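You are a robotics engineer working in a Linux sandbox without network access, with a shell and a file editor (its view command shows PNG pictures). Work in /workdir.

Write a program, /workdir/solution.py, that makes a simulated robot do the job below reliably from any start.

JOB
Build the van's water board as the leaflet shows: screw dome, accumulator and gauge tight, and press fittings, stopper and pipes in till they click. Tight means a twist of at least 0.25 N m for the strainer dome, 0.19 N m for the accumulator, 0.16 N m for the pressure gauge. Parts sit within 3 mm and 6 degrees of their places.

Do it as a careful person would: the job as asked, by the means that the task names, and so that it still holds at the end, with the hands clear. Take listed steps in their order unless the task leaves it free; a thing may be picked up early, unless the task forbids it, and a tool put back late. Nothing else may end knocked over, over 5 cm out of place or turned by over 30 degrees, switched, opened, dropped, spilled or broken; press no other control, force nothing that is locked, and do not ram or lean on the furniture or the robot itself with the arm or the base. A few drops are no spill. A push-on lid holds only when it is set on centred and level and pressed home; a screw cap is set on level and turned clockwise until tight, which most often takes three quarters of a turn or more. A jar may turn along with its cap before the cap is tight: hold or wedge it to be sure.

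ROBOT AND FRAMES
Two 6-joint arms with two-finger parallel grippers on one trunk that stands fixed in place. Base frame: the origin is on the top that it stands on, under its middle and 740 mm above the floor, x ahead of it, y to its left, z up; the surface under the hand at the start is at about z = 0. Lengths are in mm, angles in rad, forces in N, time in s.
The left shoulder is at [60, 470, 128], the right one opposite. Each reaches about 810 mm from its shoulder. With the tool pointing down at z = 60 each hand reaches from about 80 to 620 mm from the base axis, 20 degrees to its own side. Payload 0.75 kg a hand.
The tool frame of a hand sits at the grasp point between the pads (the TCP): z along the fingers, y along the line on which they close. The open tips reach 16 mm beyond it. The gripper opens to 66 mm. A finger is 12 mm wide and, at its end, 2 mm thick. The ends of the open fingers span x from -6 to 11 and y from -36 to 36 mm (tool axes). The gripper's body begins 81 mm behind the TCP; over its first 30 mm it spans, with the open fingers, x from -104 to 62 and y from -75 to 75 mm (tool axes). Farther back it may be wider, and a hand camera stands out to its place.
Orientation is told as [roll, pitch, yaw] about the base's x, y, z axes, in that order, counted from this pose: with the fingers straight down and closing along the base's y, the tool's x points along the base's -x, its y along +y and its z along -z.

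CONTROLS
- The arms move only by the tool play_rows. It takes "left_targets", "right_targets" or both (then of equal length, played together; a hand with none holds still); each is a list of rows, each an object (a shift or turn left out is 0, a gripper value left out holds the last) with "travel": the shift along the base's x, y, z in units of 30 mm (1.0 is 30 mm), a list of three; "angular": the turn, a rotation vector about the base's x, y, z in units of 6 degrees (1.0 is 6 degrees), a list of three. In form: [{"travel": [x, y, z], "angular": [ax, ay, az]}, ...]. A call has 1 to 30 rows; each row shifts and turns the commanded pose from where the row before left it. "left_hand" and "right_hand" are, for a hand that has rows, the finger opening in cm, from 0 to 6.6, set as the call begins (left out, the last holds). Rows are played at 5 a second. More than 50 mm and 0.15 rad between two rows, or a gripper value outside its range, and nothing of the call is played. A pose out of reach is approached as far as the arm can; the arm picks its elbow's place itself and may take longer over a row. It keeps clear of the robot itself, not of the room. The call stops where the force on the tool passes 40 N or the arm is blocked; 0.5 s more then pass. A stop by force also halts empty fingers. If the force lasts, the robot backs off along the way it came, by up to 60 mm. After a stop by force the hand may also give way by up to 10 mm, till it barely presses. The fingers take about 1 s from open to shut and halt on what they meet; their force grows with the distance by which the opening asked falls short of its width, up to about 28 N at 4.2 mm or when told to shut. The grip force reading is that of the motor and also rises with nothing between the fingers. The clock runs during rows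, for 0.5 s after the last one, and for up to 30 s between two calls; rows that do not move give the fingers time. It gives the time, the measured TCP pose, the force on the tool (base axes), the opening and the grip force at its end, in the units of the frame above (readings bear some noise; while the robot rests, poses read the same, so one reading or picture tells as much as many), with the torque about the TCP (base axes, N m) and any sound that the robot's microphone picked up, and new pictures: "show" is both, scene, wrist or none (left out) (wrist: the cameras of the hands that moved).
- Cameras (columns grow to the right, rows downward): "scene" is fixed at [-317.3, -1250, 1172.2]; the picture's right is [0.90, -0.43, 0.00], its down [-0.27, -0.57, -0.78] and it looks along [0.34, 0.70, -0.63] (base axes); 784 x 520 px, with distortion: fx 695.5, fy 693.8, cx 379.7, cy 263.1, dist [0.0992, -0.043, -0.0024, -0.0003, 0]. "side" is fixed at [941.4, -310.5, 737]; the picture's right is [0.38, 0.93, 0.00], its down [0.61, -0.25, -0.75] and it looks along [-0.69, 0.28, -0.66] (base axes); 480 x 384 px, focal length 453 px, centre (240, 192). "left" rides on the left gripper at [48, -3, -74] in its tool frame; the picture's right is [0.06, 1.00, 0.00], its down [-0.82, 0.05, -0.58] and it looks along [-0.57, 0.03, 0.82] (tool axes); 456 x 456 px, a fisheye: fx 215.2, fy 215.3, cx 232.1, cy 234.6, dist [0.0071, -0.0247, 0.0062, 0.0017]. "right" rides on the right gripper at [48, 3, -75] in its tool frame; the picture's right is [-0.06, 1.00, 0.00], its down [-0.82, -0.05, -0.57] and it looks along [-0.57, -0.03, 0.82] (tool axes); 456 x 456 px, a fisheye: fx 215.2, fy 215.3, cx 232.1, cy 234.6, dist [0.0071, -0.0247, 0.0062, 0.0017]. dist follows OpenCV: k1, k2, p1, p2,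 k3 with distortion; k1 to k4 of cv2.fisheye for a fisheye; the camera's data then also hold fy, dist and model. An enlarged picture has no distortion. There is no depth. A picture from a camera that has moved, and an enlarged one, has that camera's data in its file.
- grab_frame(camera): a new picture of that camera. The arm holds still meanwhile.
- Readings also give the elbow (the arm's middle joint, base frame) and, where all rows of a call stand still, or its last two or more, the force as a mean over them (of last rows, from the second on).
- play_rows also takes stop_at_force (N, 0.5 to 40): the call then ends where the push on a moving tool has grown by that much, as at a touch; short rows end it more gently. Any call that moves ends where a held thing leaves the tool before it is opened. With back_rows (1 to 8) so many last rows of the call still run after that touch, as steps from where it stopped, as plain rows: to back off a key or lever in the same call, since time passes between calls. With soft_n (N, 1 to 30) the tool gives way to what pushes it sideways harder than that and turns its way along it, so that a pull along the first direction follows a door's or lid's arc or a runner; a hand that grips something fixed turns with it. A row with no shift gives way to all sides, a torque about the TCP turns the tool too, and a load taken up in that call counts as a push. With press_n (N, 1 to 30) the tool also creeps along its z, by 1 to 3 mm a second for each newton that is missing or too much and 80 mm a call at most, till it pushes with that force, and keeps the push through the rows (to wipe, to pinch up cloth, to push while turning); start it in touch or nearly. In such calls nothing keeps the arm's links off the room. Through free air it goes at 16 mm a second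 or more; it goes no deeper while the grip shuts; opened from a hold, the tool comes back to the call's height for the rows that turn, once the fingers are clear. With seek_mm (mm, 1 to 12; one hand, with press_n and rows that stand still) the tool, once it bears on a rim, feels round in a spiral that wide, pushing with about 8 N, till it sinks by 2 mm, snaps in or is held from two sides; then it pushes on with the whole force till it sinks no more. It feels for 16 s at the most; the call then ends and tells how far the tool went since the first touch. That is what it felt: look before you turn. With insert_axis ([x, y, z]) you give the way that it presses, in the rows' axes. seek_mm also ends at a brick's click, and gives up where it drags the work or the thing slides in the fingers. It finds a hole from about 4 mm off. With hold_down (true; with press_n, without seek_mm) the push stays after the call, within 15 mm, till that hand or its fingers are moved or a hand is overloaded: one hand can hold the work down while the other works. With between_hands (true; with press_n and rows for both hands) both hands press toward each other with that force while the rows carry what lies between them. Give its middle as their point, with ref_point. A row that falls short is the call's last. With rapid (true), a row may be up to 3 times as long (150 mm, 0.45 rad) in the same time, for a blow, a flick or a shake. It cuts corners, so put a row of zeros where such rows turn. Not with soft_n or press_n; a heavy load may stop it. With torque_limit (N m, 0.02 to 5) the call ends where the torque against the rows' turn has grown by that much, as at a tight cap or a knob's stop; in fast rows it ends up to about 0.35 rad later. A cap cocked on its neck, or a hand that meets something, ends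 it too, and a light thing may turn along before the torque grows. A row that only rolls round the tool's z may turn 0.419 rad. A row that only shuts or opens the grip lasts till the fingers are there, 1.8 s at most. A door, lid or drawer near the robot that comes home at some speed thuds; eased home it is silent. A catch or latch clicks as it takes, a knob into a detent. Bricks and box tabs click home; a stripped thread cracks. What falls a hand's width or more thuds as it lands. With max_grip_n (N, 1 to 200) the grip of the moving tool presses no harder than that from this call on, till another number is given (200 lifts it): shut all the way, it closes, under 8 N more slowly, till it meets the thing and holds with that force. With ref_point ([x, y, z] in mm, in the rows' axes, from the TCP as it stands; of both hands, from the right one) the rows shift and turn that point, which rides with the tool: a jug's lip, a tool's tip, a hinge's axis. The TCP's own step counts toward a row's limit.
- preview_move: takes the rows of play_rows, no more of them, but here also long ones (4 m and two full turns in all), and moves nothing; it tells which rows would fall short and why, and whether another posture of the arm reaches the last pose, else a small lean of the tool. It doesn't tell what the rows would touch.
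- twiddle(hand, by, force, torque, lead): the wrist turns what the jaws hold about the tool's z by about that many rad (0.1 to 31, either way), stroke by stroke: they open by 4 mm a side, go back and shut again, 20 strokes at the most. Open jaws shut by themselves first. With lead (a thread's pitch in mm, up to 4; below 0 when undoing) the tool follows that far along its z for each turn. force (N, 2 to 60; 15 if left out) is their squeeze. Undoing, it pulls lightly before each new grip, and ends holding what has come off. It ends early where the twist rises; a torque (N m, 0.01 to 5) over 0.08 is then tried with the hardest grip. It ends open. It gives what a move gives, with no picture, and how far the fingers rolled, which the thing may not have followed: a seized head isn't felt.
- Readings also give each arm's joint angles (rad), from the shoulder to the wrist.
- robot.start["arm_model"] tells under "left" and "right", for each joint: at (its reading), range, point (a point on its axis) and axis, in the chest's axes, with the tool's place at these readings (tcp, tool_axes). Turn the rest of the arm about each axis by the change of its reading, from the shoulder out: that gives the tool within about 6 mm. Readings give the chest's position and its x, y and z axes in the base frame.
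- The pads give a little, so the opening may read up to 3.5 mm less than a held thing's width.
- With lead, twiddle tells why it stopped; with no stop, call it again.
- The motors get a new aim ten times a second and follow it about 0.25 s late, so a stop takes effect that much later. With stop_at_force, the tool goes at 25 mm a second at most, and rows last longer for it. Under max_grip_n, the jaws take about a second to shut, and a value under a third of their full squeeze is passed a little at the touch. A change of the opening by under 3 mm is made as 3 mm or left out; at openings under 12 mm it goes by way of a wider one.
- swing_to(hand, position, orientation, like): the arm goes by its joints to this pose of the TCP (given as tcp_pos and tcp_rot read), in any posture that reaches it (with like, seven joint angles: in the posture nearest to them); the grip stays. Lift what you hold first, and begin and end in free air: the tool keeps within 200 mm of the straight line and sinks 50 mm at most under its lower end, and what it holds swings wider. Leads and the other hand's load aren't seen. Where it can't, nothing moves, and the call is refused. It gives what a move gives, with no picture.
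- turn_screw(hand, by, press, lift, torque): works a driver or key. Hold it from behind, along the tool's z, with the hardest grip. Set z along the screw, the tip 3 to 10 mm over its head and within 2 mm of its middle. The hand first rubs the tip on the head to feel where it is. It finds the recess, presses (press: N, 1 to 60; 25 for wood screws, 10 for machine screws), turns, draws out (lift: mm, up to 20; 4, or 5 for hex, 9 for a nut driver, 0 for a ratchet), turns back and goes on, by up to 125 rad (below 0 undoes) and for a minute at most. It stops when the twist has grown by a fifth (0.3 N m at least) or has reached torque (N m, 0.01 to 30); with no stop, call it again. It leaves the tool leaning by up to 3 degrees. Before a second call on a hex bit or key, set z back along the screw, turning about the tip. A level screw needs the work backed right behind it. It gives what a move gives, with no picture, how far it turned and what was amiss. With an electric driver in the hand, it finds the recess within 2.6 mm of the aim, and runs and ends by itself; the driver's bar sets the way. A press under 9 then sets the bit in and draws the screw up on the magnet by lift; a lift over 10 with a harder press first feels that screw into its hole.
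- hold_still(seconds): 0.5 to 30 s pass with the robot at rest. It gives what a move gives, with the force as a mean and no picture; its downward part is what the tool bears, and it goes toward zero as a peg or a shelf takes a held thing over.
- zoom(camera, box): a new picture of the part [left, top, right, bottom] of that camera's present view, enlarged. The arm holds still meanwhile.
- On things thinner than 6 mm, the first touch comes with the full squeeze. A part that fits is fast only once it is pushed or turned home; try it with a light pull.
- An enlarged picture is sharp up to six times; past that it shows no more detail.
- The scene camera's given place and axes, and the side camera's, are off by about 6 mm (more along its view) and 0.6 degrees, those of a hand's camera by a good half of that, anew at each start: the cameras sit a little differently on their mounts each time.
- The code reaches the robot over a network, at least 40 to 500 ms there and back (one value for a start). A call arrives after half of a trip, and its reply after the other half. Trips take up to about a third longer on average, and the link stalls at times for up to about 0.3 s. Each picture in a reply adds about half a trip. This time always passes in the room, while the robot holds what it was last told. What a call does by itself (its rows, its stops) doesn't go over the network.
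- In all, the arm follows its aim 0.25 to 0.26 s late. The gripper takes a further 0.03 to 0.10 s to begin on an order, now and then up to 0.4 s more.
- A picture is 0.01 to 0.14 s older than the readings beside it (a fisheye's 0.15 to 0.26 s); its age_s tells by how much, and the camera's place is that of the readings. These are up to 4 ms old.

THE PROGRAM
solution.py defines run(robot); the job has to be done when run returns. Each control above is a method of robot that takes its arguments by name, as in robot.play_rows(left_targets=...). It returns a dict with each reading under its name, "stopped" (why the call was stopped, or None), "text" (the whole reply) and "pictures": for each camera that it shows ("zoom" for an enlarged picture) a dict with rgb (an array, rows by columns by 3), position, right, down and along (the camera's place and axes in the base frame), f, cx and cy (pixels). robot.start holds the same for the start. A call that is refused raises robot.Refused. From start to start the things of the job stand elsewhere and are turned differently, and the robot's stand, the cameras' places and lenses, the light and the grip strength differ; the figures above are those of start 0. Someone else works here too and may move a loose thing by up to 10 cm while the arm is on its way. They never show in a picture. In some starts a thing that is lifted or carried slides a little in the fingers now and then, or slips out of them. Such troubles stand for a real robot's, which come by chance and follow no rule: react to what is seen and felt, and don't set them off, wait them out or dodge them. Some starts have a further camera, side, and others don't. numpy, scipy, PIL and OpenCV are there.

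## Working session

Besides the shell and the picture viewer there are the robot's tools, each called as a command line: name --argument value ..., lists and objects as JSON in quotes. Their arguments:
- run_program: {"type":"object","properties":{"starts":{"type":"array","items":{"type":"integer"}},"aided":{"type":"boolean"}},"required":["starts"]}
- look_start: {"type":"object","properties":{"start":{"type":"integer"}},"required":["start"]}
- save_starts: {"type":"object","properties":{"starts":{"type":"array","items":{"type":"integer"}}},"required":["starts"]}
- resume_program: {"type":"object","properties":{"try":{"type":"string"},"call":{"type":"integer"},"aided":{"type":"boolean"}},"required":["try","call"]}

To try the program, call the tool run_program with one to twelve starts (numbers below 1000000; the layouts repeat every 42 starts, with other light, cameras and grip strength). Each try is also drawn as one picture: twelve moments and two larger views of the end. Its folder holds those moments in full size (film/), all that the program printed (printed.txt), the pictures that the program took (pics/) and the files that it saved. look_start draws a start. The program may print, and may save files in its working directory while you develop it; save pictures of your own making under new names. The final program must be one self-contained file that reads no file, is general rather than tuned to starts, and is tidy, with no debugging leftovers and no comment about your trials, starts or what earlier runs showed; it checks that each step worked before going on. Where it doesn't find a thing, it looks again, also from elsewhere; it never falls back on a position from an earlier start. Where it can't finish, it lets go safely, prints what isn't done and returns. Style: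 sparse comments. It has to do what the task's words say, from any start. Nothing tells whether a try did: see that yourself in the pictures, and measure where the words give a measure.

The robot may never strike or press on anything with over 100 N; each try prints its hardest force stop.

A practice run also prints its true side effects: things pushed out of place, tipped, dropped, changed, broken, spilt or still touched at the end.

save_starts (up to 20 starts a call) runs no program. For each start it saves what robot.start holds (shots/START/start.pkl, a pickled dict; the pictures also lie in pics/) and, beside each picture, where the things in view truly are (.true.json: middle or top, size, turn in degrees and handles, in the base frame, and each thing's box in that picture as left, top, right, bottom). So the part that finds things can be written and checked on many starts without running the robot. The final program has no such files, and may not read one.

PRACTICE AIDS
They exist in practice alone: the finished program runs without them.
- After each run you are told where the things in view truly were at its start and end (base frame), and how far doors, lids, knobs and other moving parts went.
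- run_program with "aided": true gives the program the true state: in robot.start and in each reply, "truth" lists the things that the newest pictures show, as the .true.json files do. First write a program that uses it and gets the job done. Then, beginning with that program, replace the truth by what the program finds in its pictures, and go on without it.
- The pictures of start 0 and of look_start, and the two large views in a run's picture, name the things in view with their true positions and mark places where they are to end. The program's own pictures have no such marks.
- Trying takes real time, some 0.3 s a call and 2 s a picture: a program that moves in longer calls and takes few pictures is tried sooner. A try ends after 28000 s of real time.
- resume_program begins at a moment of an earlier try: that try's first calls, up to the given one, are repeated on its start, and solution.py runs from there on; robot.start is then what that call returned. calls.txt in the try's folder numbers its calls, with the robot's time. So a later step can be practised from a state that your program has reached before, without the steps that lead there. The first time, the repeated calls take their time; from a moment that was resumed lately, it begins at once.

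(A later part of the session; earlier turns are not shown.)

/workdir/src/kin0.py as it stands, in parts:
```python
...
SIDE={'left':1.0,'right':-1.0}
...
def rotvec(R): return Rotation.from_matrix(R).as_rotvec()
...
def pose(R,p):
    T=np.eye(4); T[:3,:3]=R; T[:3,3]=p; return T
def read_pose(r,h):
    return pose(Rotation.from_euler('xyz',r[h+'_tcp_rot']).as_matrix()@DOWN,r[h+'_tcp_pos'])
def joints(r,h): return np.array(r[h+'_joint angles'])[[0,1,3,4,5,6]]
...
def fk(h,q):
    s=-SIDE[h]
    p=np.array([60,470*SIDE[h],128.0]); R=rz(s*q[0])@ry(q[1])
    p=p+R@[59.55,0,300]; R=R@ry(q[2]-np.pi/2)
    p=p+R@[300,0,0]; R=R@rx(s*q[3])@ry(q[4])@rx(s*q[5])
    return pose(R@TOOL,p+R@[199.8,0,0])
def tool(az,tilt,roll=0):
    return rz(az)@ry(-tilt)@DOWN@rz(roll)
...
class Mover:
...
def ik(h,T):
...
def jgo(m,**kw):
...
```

View /workdir/tmp/a.png

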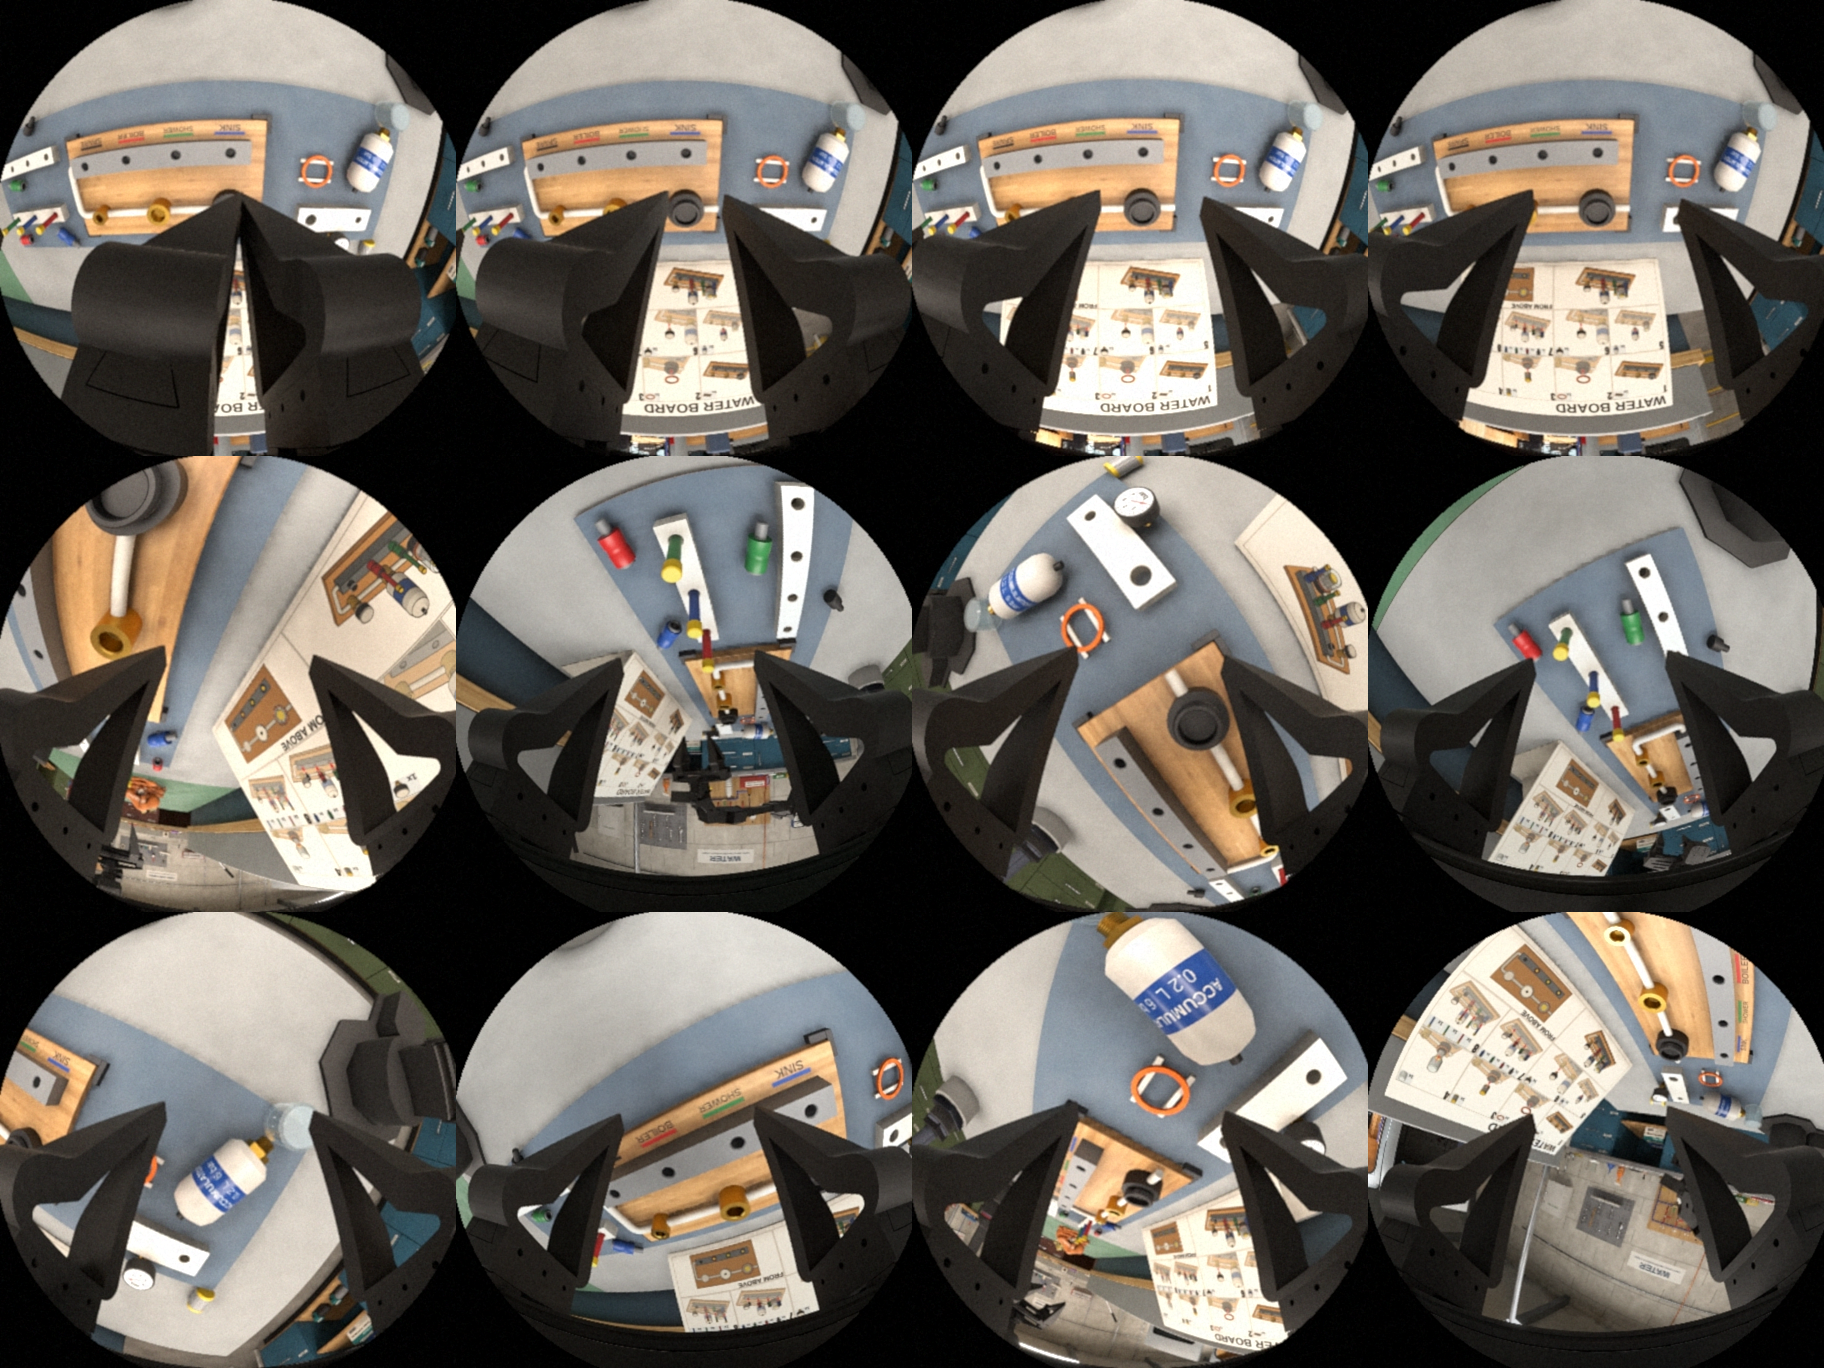

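```bash
cd /workdir; python3 -c "
import sys,pickle; sys.path[:0]=['tmp','src']
from kin0 import *
np.set_printoptions(linewidth=200,suppress=True)
t,L=pickle.load(open('runs/007_start5/log.pkl','rb'))
for i in range(0,30):
  o=[]
  for h in SIDE:
    C=fk(h,L[i][0][h]); M=read_pose(L[i][1],h)
    o+=[(C[:3,3]-M[:3,3]).round(1),(1e3*rotvec(C[:3,:3]@M[:3,:3].T)).round(0)]
  print(i,round(L[i][1]['t']-L[i-1][1]['t'],1),*o)
print(L[20][1]['text'])
"
```

```text
0 -206.6 [ 0. -0.  0.] [-0. -0.  0.] [-0. -0.  0.] [-0.  0. -0.]
1 3.0 [ 0.1 -0.1 -0.2] [-0. -0.  0.] [ 0.3 -0.5  0.1] [-2. -0. -2.]
2 2.7 [ 0.3 -0.3 -0.2] [-1. -1.  0.] [-0.3 -0.   0.1] [-0.  1. -0.]
3 2.7 [-0.5  0.4  0.3] [0. 3. 0.] [0.4 0.5 0.1] [ 3.  0. -0.]
4 2.7 [-0.2 -0.6  0.1] [-3.  2.  0.] [ 0.1 -0.   0.2] [-0.  0. -0.]
5 4.5 [-0.1 -0.5 -0.1] [-3.  2.  0.] [-0.5 -0.9  1.4] [ -0. -42.   7.]
6 5.2 [ 3.8 -3.   6. ] [-28. -40.  -2.] [-1.2  1.6  2. ] [-4. -9. -4.]
7 4.1 [ 4.2 -2.4  3. ] [ -6. -34.  17.] [ 0.5 -0.9 -1.3] [-14. -31.  -7.]
8 4.7 [-3.8  0.1  7.7] [-15. -23. -10.] [ 3.5 -1.6 -2.7] [-5.  2. -1.]
9 5.1 [-0.1 -3.3  2.2] [-51. -23.  -8.] [-0.6 -0.1 -4.7] [ 7.  4. -9.]
10 5.3 [4.  0.1 0.5] [-23. -42.  -2.] [ 1.4 -1.6  2.2] [-14. -38.  -0.]
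11 4.7 [-2.9 -1.   2.2] [ -6. -24.   7.] [ 2.2  0.  -3.6] [10. 12. -5.]
12 3.7 [ 4.6 -0.6 -0.9] [-26. -35.  -6.] [4.5 3.2 2.4] [ 29. -16.   4.]
13 4.5 [ 2.8 -0.4  9.3] [ -5. -30.  20.] [-1.3 -3.  -3.8] [-2. 12.  6.]
14 2.9 [-1.1 -1.7 -2.7] [ -9. -23.   1.] [ 1.7 -0.4 -5.7] [ 9. 14.  6.]
15 4.7 [ 5.7 -4.6 -3.7] [-24. -36.   1.] [ 2.3  3.1 -1. ] [ -1. -30.  12.]
16 5.6 [ 1.8 -5.4  1.8] [-5.  6. 11.] [-0.1 -1.2 -6.4] [-20. -14.   5.]
17 4.4 [ 2.9 -1.  12.1] [-17. -45.   6.] [ 0.5 -0.3 -6.9] [ -9.  12. -11.]
18 4.8 [-0.5 -2.2  7.1] [-24.   9. -12.] [ 1.4 -0.8 -4.5] [-17.  -7.  -1.]
19 8.2 [ 2.1 -0.6  2.6] [-27. -31.  17.] [ 1.   0.3 -2.3] [-1.  0. -5.]
20 6.8 [ 1.7 -1.5  1.1] [-36.   4. -11.] [ 3.7  0.7 -1.6] [ -6. -10.   2.]
21 4.4 [ 1.3 -4.2  0.2] [ 2.  1. -1.] [ 0.2  0.5 -6.6] [-8. 12. -4.]
22 3.3 [ 3.  -3.1 -6.2] [-25.  11.  12.] [ 0.5  0.7 -6.1] [-8. 12. -6.]
23 7.8 [ 3.4  0.5 -2.2] [-17. -40.   2.] [-1.3  4.3  4.2] [  9. -23.   6.]
24 4.3 [-0.9 -0.2 -9. ] [ 23. -13.  -4.] [-0.7 -0.5 -0.4] [ 10.  -2. -12.]
25 3.5 [ 3.9 -2.6 -5.4] [-2.  9.  0.] [2.3 1.8 4.3] [16. 16. -8.]
26 4.7 [ 0.3 -0.4 -6.3] [ 13. -30. -10.] [-2.  -4.   6.2] [  9. -36. -20.]
27 4.9 [ 3.5 -3.3 -1.5] [-11.  -0.   7.] [0.2 5.6 4.1] [  7. -14. -10.]
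28 6.5 [ 5.3 -0.2 -1.6] [-13. -44.   4.] [1.5 1.  1.3] [ 15. -38.   9.]
29 4.9 [ 2.6 -4.6 -3.1] [ 11. -31.  -1.] [-2.8 -0.3  2.1] [10.  7.  1.]
t: 90.3
left_tcp_pos: [270.0, 79.3, 144.6]
left_tcp_rot: [0.138, 0.819, 1.723]
left_wrist_force: [4.1, -4.6, -1.1]
left_mean force: [4.61, -4.97, -1.53]
left_torque: [0.02, -0.01, -0.13]
left_grip_width: 65.9
left_grasp_force: 0.1
left_joint angles: [0.848, 0.014, 0.0, 2.072, 1.0, 0.648, 1.805]
left_elbow: [101.9, 421.8, 426.9]
right_tcp_pos: [177.4, -375.5, 203.5]
right_tcp_rot: [0.028, 0.215, 0.3]
right_wrist_force: [-0.7, -0.4, -3.1]
right_mean force: [-0.66, 0.37, -4.3]
right_torque: [0.08, -0.03, 0.0]
right_grip_width: 65.9
right_grasp_force: 0.0
right_joint angles: [0.567, -0.564, 0.0, 2.183, 0.084, 1.723, 0.274]
right_elbow: [-33.1, -529.0, 413.0]
left joints allow a turn about the tool's z of: [4.887, -1.222]
right joints allow a turn about the tool's z of: [2.793, -3.316]
chest position: [-0.0, -0.0, 128.2]
chest axes: [[1.0, 0.0, 0.0], [0.0, 1.0, 0.0], [0.0, 0.0, 1.0]]
```

```bash
cd /workdir; cat > tmp/follow.py <<'EOF'
import sys,pickle; sys.path[:0]=['tmp','src']
from kin0 import *
np.set_printoptions(linewidth=200,suppress=True)
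def jac(h,q):
    T=fk(h,q); J=np.zeros((6,6))
    for j in range(6):
        d=np.zeros(6); d[j]=1e-6; U=fk(h,q+d); J[:3,j]=(U[:3,3]-T[:3,3])/1e-3; J[3:,j]=rotvec(U[:3,:3]@T[:3,:3].T)/1e-6
    return J
for h in SIDE:
  for s in (4,5,8,12,20,39):
    t,L=pickle.load(open(f'runs/007_start{s}/log.pkl','rb'))
    E=[];TA=[];G=[];D=[]
    for i in range(7,len(L)):
        q=joints(L[i][1],h); J=jac(h,q); E.append(L[i][0][h]-q); r=L[i][1]; D.append(np.sign(L[i][0][h]-L[i-1][0][h]))
        TA.append(-J.T@np.r_[r.get(h+'_mean force',r[h+'_wrist_force']),r[h+'_torque']]); G.append(J[2])
    E,TA,G,D=map(np.array,(E,TA,G,D)); o=[]
    for j in range(6):
        A=np.c_[TA[:,j],G[:,j],np.ones(len(E))]; k=np.linalg.lstsq(A,E[:,j],rcond=1e-4)[0]; o.append(f'{(k*1e3).round(0)} {np.std(E[:,j]-A@k)*1e3:.1f}/{np.std(E[:,j])*1e3:.1f}')
    print(h[0],s,' '.join(o))
print(np.c_[E*1e3,TA*100,D][:20].round(0))
EOF
python3 tmp/follow.py
```

```text
l 4 [ 7. -0. 16.] 10.9/11.3 [ 6. 66. 24.] 11.8/14.0 [  1. 100.  42.] 17.6/18.8 [  5. -90. -23.] 18.3/18.9 [  6.  34. -26.] 16.2/17.4 [46. -0. 29.] 21.4/21.9
l 5 [ 4. -0. 11.] 10.2/10.3 [ 7. 32.  8.] 11.3/12.8 [  2. 119.  45.] 13.2/14.2 [  3.  -2. -11.] 15.1/15.2 [   0. -132.  -37.] 16.8/17.3 [32.  0. 11.] 16.9/17.2
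l 8 [ 6.  0. -6.] 14.4/14.6 [ 3. 13.  7.] 12.6/12.9 [ 6. 90. 38.] 11.8/16.0 [ 9. -8.  8.] 17.6/17.8 [  -5. -217.  -34.] 15.0/17.9 [24. -0. -7.] 18.4/18.5
l 12 [ 5.  0. -0.] 10.3/10.5 [ 5. 12. 13.] 14.3/15.1 [  5. 217.  83.] 12.4/19.3 [-12. 183.  14.] 25.9/27.2 [  -1. -210.  -31.] 14.2/19.6 [ 22.  -0. -17.] 27.8/27.8
l 20 [ 4.  0. -2.] 9.9/10.1 [ 8. 24.  9.] 9.4/11.7 [  2. 104.  32.] 12.3/13.6 [ -3. -96.   0.] 12.2/13.6 [  3. -87. -11.] 14.7/15.2 [29.  0. -1.] 9.9/10.2
l 39 [ 5. -0.  4.] 7.5/7.9 [ 8. 49. 23.] 9.1/12.2 [   2. -116.  -31.] 14.7/15.9 [16. 48. -8.] 12.5/13.1 [  4. 193. -13.] 14.2/16.9 [19.  0.  3.] 13.4/13.5
r 4 [ 6. -0.  8.] 7.1/7.3 [ 6. 26.  3.] 11.2/13.3 [ 2. 92. 34.] 14.4/15.2 [ -4. -54. -16.] 12.1/12.3 [  3. -53. -17.] 14.7/15.2 [52. -0. 14.] 11.1/12.1
r 5 [1. 0. 5.] 7.2/7.2 [ 6. 71. 21.] 11.2/15.9 [ 1. 30. 25.] 14.1/14.4 [ 24. 144. -13.] 14.1/16.3 [  2.   3. -16.] 11.4/11.6 [23.  0. 12.] 13.4/13.6
r 8 [2. 0. 2.] 5.7/5.8 [  5. -16.  -4.] 9.9/11.1 [  3. 159.  43.] 12.8/13.9 [14. 13. -4.] 8.5/9.1 [  2. -82.  -6.] 14.6/15.1 [51.  0.  4.] 7.5/8.6
r 12 [ 2.  0. -0.] 7.5/7.5 [ 5. 17.  5.] 11.2/12.4 [ 4. 95. 15.] 13.1/15.3 [  6. -77.  -3.] 9.6/10.5 [ -2. -63.   2.] 13.4/13.7 [29.  0.  1.] 10.3/10.5
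r 20 [0. 0. 9.] 7.6/7.6 [ 9. 52. 17.] 11.7/14.9 [  2. -19.   7.] 15.5/15.9 [  6. -43. -15.] 9.7/10.1 [  2.  36. -26.] 15.0/15.3 [26.  0. 17.] 8.9/9.0
r 39 [ 7. -0.  6.] 8.3/8.7 [ 7. 21.  2.] 10.9/12.7 [ 2. 70. 34.] 11.0/11.9 [ -6.  55. -13.] 14.7/15.0 [  1.  28. -24.] 13.8/13.8 [58.  0.  6.] 11.8/13.2
[[ -27.   -7.   23.   21.  -32.  -14.  -21.   12.  181.    3.   91.    8.   -1.   -1.    1.    1.   -1.    1.]
 [  -6.   -8.   23.   15.  -55.  -19.  -24.  -34. -172.    6. -100.   -6.   -1.    1.   -1.    1.   -1.   -1.]
 [ -13.    6.   -2.   14.  -18.   -2.   -6.  -36. -216.  -15. -123.    5.   -1.    1.   -1.   -1.    1.    1.]
 [  11.  -12.    5.  -23.  -16.    4.  -11. -116. -169.   -7.  -45.   -8.    1.   -1.   -1.    1.    1.   -1.]
 [   3.   -2.   21.   -7.  -42.   -0.  -16.  103.  122.  -28.   24.   -7.   -1.    1.    1.    1.   -1.   -1.]
 [   3.  -25.   30.   -5.  -37.   -6.   53.   -3.  205.  -39.  140.  -10.   -1.   -1.    1.    1.    1.   -1.]
 [  -4.    5.    5.    4.  -10.    7.  -14.   15.  156.   16.   86.    6.    1.   -1.    1.   -1.   -1.    1.]
 [  -9.   -9.   28.   36.  -63.  -41.  -67.  -34. -211.    8. -130.   -5.   -1.    1.   -1.    1.   -1.   -1.]
 [  12.  -24.   24.  -21.  -49.   20.   18. -100.  -83.    9.   15.    9.    1.   -1.   -1.   -1.    1.    1.]
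 [  23.  -17.   23.  -20.  -28.   29.    2.  -67.  -65.  -17.   42.   15.    1.   -1.   -1.   -1.    1.    1.]
 [  -8.   27.    4.    9.   -9.   -8.   -8.   63.   89.   -7.   -5.   12.   -1.    1.    1.    1.   -1.    1.]
 [   7.  -15.   26.   -4.  -44.   -4.   21.   11.  154.  -40.   68.   -8.   -1.   -1.    1.    1.   -1.   -1.]
 [   6.   21.   -1.    1.  -12.    7.   24.  -49. -210.   15.  -93.    8.    1.    1.   -1.   -1.    1.    1.]
 [  21.    3.   22.   17.  -49.  -17.   40.   95.  148.  -43.   29.  -14.    1.   -1.    1.    1.   -1.   -1.]
 [   3.  -11.   14.  -16.  -37.    3.  -73.  -39. -216.   21. -119.   12.   -1.    1.   -1.   -1.    1.    1.]
 [   3.  -11.   16.  -16.  -37.    3.  -71.  -39. -193.   16. -107.    9.    0.    0.    0.    0.    0.    0.]
 [   1.   18.    8.   15.   -4.  -14.   19.   84.   80.   -5.    0.   11.    1.    1.    1.    1.   -1.    1.]
 [   5.   11.  -14.   -7.   -1.    4.   19.  -74. -288.   -8. -183.   -6.    1.    1.   -1.   -1.    1.   -1.]
 [   6.  -14.   16.  -15.  -32.   -6. -100.  -83. -288.   23. -220.   -5.   -1.    1.   -1.    1.    1.   -1.]
 [   3.  -21.   19.  -11.   -6.   17.  -60.   28.  269.   -1.  216.   15.    1.   -1.    1.   -1.    1.    1.]]
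```

```bash
cd /workdir; cat src/kin0.py > solution.py; cat >> solution.py <<'EOF'
def run(robot):
    np.set_printoptions(linewidth=200,suppress=True)
    m=Mover(robot); LOG=[]; out=open('out.txt','w')
    m.q={h:ik(h,m.cmd[h]) for h in SIDE}
    h='right'
    def show(tag,r,q):
        C=fk(h,q); M=read_pose(r,h)
        print(tag,r['t'],(M[:3,3]-C[:3,3]).round(1),(1e3*rotvec(M[:3,:3]@C[:3,:3].T)).round(0),((joints(r,h)-q)*1e3).round(0),r.get(h+'_mean force',r[h+'_wrist_force']),r[h+'_torque'],file=out)
    def play(Q,still=1):
        P=[m.cmd[h]]+[fk(h,q) for q in Q]
        rows=[{'travel':list((B[:3,3]-A[:3,3])/30),'angular':list(np.degrees(rotvec(B[:3,:3]@A[:3,:3].T))/6)} for A,B in zip(P,P[1:])]
        m.cmd[h]=P[-1]; m.q[h]=Q[-1]
        return robot.play_rows(right_targets=rows+[{'travel':[0,0,0]}]*still)
    jgo(m,left=ik('left',pose(tool(0,0),[300,380,260])))
    A=ik(h,pose(tool(1,0),[290,-130,130])); B=ik(h,pose(tool(1.1,0.8),[290,50,130]))
    amp=np.array([.015,.02,.025,.03,.03,.03])
    for q in (A,B):
        for d in ([.2,-.2,-.1,.2,.3,.2],[-.2,-.3,.3,-.2,-.3,-.2]):
            jgo(m,right=q+d,still=0)
            show('arrive',jgo(m,right=q,still=1),q)
            show('hold',robot.hold_still(seconds=1),q)
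            show('hold',robot.hold_still(seconds=4),q)
            show('zero',play([q]*8),q)
            for i in range(2): show('dither',play([q+amp*a for a in (1,-1,.75,-.75,.5,-.5,.25,-.25,0)]),q)
            show('dither2',play([q+amp*a for a in (1.5,1.5,-1.2,-1.2,.9,.9,-.6,-.6,.3,.3,0)]),q)
            jgo(m,right=q+d,still=0)
            r=jgo(m,right=q,still=1); show('arrive',r,q)
            for i in range(5):
                r=play([m.q[h]+0.8*(q-ik(h,read_pose(r,h)))],2); show('int',r,q)
    out.close()
EOF
```

```text
(no output)
```

run_program --starts '[5]' --aided true

```text
start 5: the program crashed; ended at 15 s after 7 calls; force stops 0; side effects: none; picture: runs/008_start5/film.png
truly, at the start (base frame, mm): dome seal middle [325.0, 230.0, 19.0], turned -90.0 degrees; strainer screen middle [492.0, 399.0, 15.0], turned 90.0 degrees; strainer dome middle [202.0, 363.0, 34.0], turned -20.0 degrees; accumulator middle [292.0, 324.0, 36.0], turned -106.0 degrees; pressure gauge middle [452.0, 290.0, 32.0], turned 88.0 degrees; check fitting middle [439.0, -243.0, 21.0], turned 137.0 degrees; pipe tail middle [380.0, -320.0, 49.0], turned -90.0 degrees; check fitting middle [303.0, -364.0, 21.0], turned -11.0 degrees; pipe tail middle [380.0, -390.0, 49.0], turned -90.0 degrees; check fitting middle [439.0, -407.0, 21.0], turned -177.0 degrees; pipe tail middle [380.0, -250.0, 49.0], turned -90.0 degrees; port stopper middle [195.0, -277.0, 20.0], turned 46.0 degrees; manifold plate middle [340.0, -20.0, 36.0], turned -90.0 degrees; water kit board middle [330.0, -20.0, 15.0], turned -90.0 degrees; water board leaflet middle [610.0, 5.0, 133.0], turned -90.0 degrees
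truly, at the end (base frame, mm): dome seal middle [325.0, 230.0, 19.0], turned -90.0 degrees; strainer screen middle [492.0, 399.0, 15.0], turned 90.0 degrees; strainer dome middle [202.0, 363.0, 34.0], turned -20.0 degrees; accumulator middle [292.0, 324.0, 36.0], turned -106.0 degrees; pressure gauge middle [452.0, 290.0, 32.0], turned 88.0 degrees; check fitting middle [439.0, -243.0, 21.0], turned 137.0 degrees; pipe tail middle [380.0, -320.0, 49.0], turned -90.0 degrees; check fitting middle [303.0, -364.0, 21.0], turned -11.0 degrees; pipe tail middle [380.0, -390.0, 49.0], turned -90.0 degrees; check fitting middle [439.0, -407.0, 21.0], turned -177.0 degrees; pipe tail middle [380.0, -250.0, 49.0], turned -90.0 degrees; port stopper middle [195.0, -277.0, 20.0], turned 46.0 degrees; manifold plate middle [340.0, -20.0, 36.0], turned -90.0 degrees; water kit board middle [330.0, -20.0, 15.0], turned -90.0 degrees; water board leaflet middle [610.0, 5.0, 133.0], turned -90.0 degrees
Traceback (most recent call last):
  File "solution.py", line 106, in run
    for i in range(2): show('dither',play([q+amp*a for a in (1,-1,.75,-.75,.5,-.5,.25,-.25,0)]),q)
                                     ~~~~^^^^^^^^^^^^^^^^^^^^^^^^^^^^^^^^^^^^^^^^^^^^^^^^^^^^^^
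  File "solution.py", line 95, in play
    return robot.play_rows(right_targets=rows+[{'travel':[0,0,0]}]*still)
           ~~~~~~~~~~~~~~~^^^^^^^^^^^^^^^^^^^^^^^^^^^^^^^^^^^^^^^^^^^^^^^
Refused: row 2 steps farther than a row can; nothing moved
```

```bash
cd /workdir; cat $(ls -td runs/*|head -1)/out.txt | sed 's/\. / /g; s/  */ /g'
```

```text
arrive 6.8 [-0.5 0.7 3.8] [19 13 -4.] [ -7 -7 -1 21 2 -11.] [-0.4, 0.5, 3.3] [-0.05, 0.08, -0.1]
hold 8.4 [-0.6 0.6 3.4] [19 13 -4.] [ -7 -7 -1 21 2 -11.] [0.38, 0.84, 3.06] [-0.04, 0.09, -0.11]
hold 12.9 [-0.6 -0.3 2.8] [16 15 -4.] [ -9 -7 1 21 2 -11.] [-0.06, 0.56, 2.42] [-0.03, 0.05, -0.1]
zero 15.3 [-0.7 -0.5 2.3] [16 15 -4.] [ -9 -7 2 21 2 -11.] [0.46, 1.34, 2.18] [-0.05, 0.07, -0.08]
```

```bash
cd /workdir; sed -i 's/amp=np.array(\[.015,.02,.025,.03,.03,.03\])/amp=np.array([.015,.02,-.025,.035,.035,-.025])/; s/(1.5,1.5,-1.2,-1.2,.9,.9,-.6,-.6,.3,.3,0)/(1.25,1.25,-1.,-1.,.75,.75,-.5,-.5,.25,.25,0)/' solution.py
```

```text
(no output)
```

run_program --starts '[5]' --aided true

```text
start 5: the program ran to its end; ended at 119 s after 61 calls; force stops 0; side effects: none; picture: runs/009_start5/film.png
truly, at the start (base frame, mm): dome seal middle [325.0, 230.0, 19.0], turned -90.0 degrees; strainer screen middle [492.0, 399.0, 15.0], turned 90.0 degrees; strainer dome middle [202.0, 363.0, 34.0], turned -20.0 degrees; accumulator middle [292.0, 324.0, 36.0], turned -106.0 degrees; pressure gauge middle [452.0, 290.0, 32.0], turned 88.0 degrees; check fitting middle [439.0, -243.0, 21.0], turned 137.0 degrees; pipe tail middle [380.0, -320.0, 49.0], turned -90.0 degrees; check fitting middle [303.0, -364.0, 21.0], turned -11.0 degrees; pipe tail middle [380.0, -390.0, 49.0], turned -90.0 degrees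; check fitting middle [439.0, -407.0, 21.0], turned -177.0 degrees; pipe tail middle [380.0, -250.0, 49.0], turned -90.0 degrees; port stopper middle [195.0, -277.0, 20.0], turned 46.0 degrees; manifold plate middle [340.0, -20.0, 36.0], turned -90.0 degrees; water kit board middle [330.0, -20.0, 15.0], turned -90.0 degrees; water board leaflet middle [610.0, 5.0, 133.0], turned -90.0 degrees
truly, at the end (base frame, mm): dome seal middle [325.0, 230.0, 19.0], turned -90.0 degrees; strainer screen middle [492.0, 399.0, 15.0], turned 90.0 degrees; strainer dome middle [202.0, 363.0, 34.0], turned -20.0 degrees; accumulator middle [292.0, 324.0, 36.0], turned -106.0 degrees; pressure gauge middle [452.0, 290.0, 32.0], turned 88.0 degrees; check fitting middle [439.0, -243.0, 21.0], turned 137.0 degrees; pipe tail middle [380.0, -320.0, 49.0], turned -90.0 degrees; check fitting middle [303.0, -364.0, 21.0], turned -11.0 degrees; pipe tail middle [380.0, -390.0, 49.0], turned -90.0 degrees; check fitting middle [439.0, -407.0, 21.0], turned -177.0 degrees; pipe tail middle [380.0, -250.0, 49.0], turned -90.0 degrees; port stopper middle [195.0, -277.0, 20.0], turned 46.0 degrees; manifold plate middle [340.0, -20.0, 36.0], turned -90.0 degrees; water kit board middle [330.0, -20.0, 15.0], turned -90.0 degrees; water board leaflet middle [610.0, 5.0, 133.0], turned -90.0 degrees
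```

```bash
cd /workdir; cat $(ls -td runs/*|head -1)/out.txt | sed 's/\. / /g; s/  */ /g'
```

```text
arrive 6.8 [-0.5 0.7 3.8] [19 13 -4.] [ -7 -7 -1 21 2 -11.] [-0.4, 0.5, 3.3] [-0.05, 0.08, -0.1]
hold 8.4 [-0.6 0.6 3.4] [19 13 -4.] [ -7 -7 -1 21 2 -11.] [0.38, 0.84, 3.06] [-0.04, 0.09, -0.11]
hold 12.9 [-0.6 -0.3 2.8] [16 15 -4.] [ -9 -7 1 21 2 -11.] [-0.06, 0.56, 2.42] [-0.03, 0.05, -0.1]
zero 15.3 [-0.7 -0.5 2.3] [16 15 -4.] [ -9 -7 2 21 2 -11.] [0.46, 1.34, 2.18] [-0.05, 0.07, -0.08]
dither 17.9 [-1 -1.4 -1.7] [ 2 16 -0.] [-6 -0 6 14 2 -9.] [1.0, 2.0, 0.4] [-0.04, 0.07, 0.06]
dither 20.5 [-0.8 -1.9 -2.6] [-2 18 -0.] [ -7 4 4 14 3 -13.] [3.3, 3.7, 0.7] [-0.06, 0.08, 0.01]
dither2 23.5 [-0.5 -2.2 -2.7] [-2 26 2.] [-13 7 1 21 10 -20.] [2.1, 3.0, -1.3] [-0.02, 0.08, 0.03]
arrive 26.5 [ 3.2 -1.8 4.3] [14 16 -3.] [-20 -5 -8 21 10 -23.] [1.4, 1.7, 3.8] [-0.04, 0.09, -0.12]
int 27.7 [ 0.4 -1 0.9] [6 2 7.] [ -4 -5 4 5 -2 -14.] [1.06, 1.17, 3.17] [-0.06, 0.08, 0.07]
int 28.9 [-0.4 0.2 -0.2] [ 2 -4 -0.] [ 1 -3 4 -2 -5 1.] [0.77, -0.01, 3.34] [-0.01, 0.1, 0.11]
int 30.1 [-0.5 0.1 -0.5] [ 2 -4 -0.] [ 3 -2 6 -2 -5 1.] [0.81, -0.03, 2.85] [-0.02, 0.09, 0.08]
int 31.3 [-2.1 -2 -2.6] [-15 7 0.] [ 3 4 6 -2 8 3.] [-2.58, -4.8, -0.12] [0.07, 0.03, 0.12]
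int 32.5 [-2 -1.7 -2.4] [-13 6 0.] [ 3 4 4 -2 8 3.] [-4.0, -7.12, -1.65] [-0.02, 0.0, 0.04]
arrive 35.2 [-2.9 -1.9 1.8] [-2 15 6.] [ -2 -5 2 12 15 -13.] [-3.8, -8.1, -1.5] [0.03, -0.03, 0.11]
hold 36.7 [-2.8 -1.6 2 ] [-1 15 6.] [ -2 -5 1 12 15 -13.] [-4.25, -7.12, -2.07] [0.03, -0.07, 0.15]
hold 41.3 [-2.7 -1 2.4] [-1 15 6.] [ -2 -3 -3 12 15 -13.] [-3.61, -6.11, -1.68] [0.02, -0.06, 0.1]
zero 43.7 [-2.6 -0.8 2.5] [ 1 14 6.] [ -2 -3 -3 14 15 -11.] [-3.04, -5.09, -1.02] [0.07, -0.07, 0.12]
dither 46.3 [-2.2 -1.4 -3.3] [-7 21 -0.] [-4 5 2 14 10 -9.] [-0.8, -0.7, -2.0] [0.05, -0.04, -0.05]
dither 48.9 [-2.4 -2 -2.5] [-5 18 -2.] [-4 2 6 14 7 -6.] [1.3, -1.6, -1.2] [-0.02, 0.07, 0.03]
dither2 51.9 [-2.1 -1.2 -2.1] [-4 25 -0.] [ -6 5 -1 19 14 -13.] [0.6, -0.1, -0.8] [0.02, 0.05, -0.14]
arrive 54.5 [-5.8 -5.7 0.9] [-2 13 4.] [ -0 -19 23 10 5 -7.] [-5.7, -7.8, -2.5] [0.0, -0.11, 0.11]
int 55.7 [-1.4 0.6 -0.4] [5 8 4.] [-0 -0 2 10 -0 -7.] [-4.81, -7.06, -1.84] [-0.04, -0.02, 0.11]
int 56.9 [-0.2 -0 -0.4] [ 2 3 -0.] [-0 -0 1 3 -0 -2.] [-4.57, -7.22, -1.49] [-0.03, 0.07, 0.07]
int 58.1 [ 0.1 0.5 -0.3] [4 2 0.] [-0 2 -1 3 -0 -2.] [-5.23, -6.85, -1.69] [0.03, 0.04, 0.03]
int 59.3 [ 1.4 -0.1 -0.6] [-6 -1 -7.] [-0 7 -6 -5 8 7.] [-4.87, -7.68, -1.88] [0.05, -0.03, 0.06]
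int 60.5 [ 2.3 1.5 -0.4] [ 1 -4 -5.] [-0 7 -6 -5 -2 5.] [-0.21, -0.67, 0.09] [-0.06, 0.02, -0.1]
arrive 64.1 [-2 0.3 3.3] [ 8 14 8.] [ -4 -7 -1 55 4 -47.] [-0.5, 1.1, 3.9] [-0.1, 0.16, -0.09]
hold 65.7 [-1.9 -0.3 1.8] [ 6 13 7.] [ -4 -7 3 54 3 -47.] [0.46, 1.56, 3.29] [-0.08, 0.15, -0.06]
hold 70.3 [-2.2 -0.9 0.6] [ 4 13 8.] [ -4 -5 5 54 3 -47.] [0.15, 1.1, 2.68] [-0.02, 0.07, -0.07]
zero 72.7 [-2.2 -1.1 0.1] [ 2 14 8.] [ -4 -5 5 54 1 -49.] [-0.65, 0.11, 1.76] [0.0, 0.04, -0.07]
dither 75.3 [-1.2 -1.7 -5.7] [-5 18 7.] [ -5 4 8 52 -3 -46.] [-1.5, -1.7, -0.2] [0.09, -0.04, -0.05]
dither 77.8 [-0.8 -2.3 -7.9] [-13 12 15.] [ -7 7 10 60 -3 -68.] [0.7, 2.0, -0.1] [-0.11, 0.02, 0.03]
dither2 80.8 [ 0 -3 -8.3] [-15 9 8.] [ -7 7 10 38 -1 -44.] [1.2, 0.8, 0.4] [-0.15, 0.06, 0.01]
arrive 83.8 [-1.2 -0.9 3.7] [ 7 17 7.] [ -7 -10 1 64 6 -56.] [-1.7, 0.7, 3.3] [-0.06, 0.12, -0.11]
int 85.0 [ 2.1 -1.2 -1.3] [-4 -3 5.] [ -5 0 1 8 -1 -18.] [0.78, -0.31, 2.99] [-0.13, -0.01, 0.02]
int 86.2 [-0.1 -0.4 -1.3] [-4 -3 3.] [ 0 0 3 -1 -1 -4.] [1.06, 0.15, 2.41] [-0.05, -0.02, 0.03]
int 87.4 [-0.5 -0.3 -1.6] [-1 2 0.] [ 0 2 3 3 -1 -4.] [-0.67, -1.2, 1.37] [0.08, -0.05, -0.01]
int 88.6 [-0.6 -0.1 -1.5] [-1 2 0.] [ 0 2 3 5 -3 -4.] [-0.21, -0.71, 0.66] [-0.16, -0.01, 0.01]
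int 89.8 [ 0.5 -0.4 -1.7] [-2 -4 -2.] [ 0 2 3 -16 -3 12.] [1.39, 0.72, 0.71] [-0.06, 0.01, 0.06]
arrive 93.0 [ 0 -5.5 -8.4] [-7 10 11.] [-11 -1 27 55 -17 -63.] [-4.1, -7.8, 0.4] [0.08, -0.02, -0.04]
hold 94.6 [-0.1 -5 -8.1] [-6 12 10.] [-11 0 24 60 -15 -65.] [-4.19, -7.8, -0.67] [0.09, -0.03, -0.01]
hold 99.2 [ 0.1 -4.4 -8.1] [-6 12 10.] [-11 0 22 62 -15 -67.] [-2.45, -4.92, 0.27] [-0.05, 0.06, 0.01]
zero 101.6 [ 0.2 -4.3 -8 ] [-6 12 10.] [-11 0 22 62 -15 -67.] [-1.89, -3.75, 0.66] [-0.01, 0.08, -0.06]
dither 104.2 [-0.6 -3.3 -9 ] [-13 14 9.] [ -9 7 13 52 -3 -56.] [0.1, -0.2, -1.2] [-0.06, -0.07, 0.06]
dither 106.8 [-0.6 -3 -9.1] [-10 15 6.] [ -7 7 13 43 -6 -42.] [0.7, 3.1, -0.2] [-0.09, 0.01, -0.01]
dither2 109.8 [-2.9 -4.9 -8.1] [-14 20 9.] [ -5 -1 20 57 1 -56.] [-3.1, -5.1, -0.4] [-0.11, 0.03, -0.03]
arrive 113.0 [-0.6 -6 -5.3] [-12 6 12.] [ -9 -8 24 41 -6 -51.] [-3.6, -7.9, -0.5] [0.1, -0.02, 0.04]
int 114.2 [ 1.5 -0.9 -1 ] [0 9 2.] [ -7 0 -1 40 3 -37.] [-2.75, -8.71, -0.65] [0.1, -0.05, 0.13]
int 115.4 [0.1 0.6 0.2] [ 3 -0 -1.] [ 0 0 -1 1 -3 -0.] [-1.08, -5.71, 0.86] [-0.15, 0.07, 0.03]
int 116.6 [0 0.7 0.2] [ 3 -0 -1.] [ 0 0 -1 1 -3 -0.] [-1.08, -5.37, 0.79] [-0.12, 0.03, 0.0]
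int 117.8 [0.3 0.9 0.5] [ 2 -7 -2.] [ 2 0 -1 -23 -3 22.] [0.87, -1.01, 1.17] [-0.04, 0.0, 0.02]
int 119.0 [ 0 0 -0.6] [-2 -3 -6.] [ 2 2 -1 -22 3 22.] [0.02, -1.01, 0.95] [-0.07, -0.04, 0.04]
```

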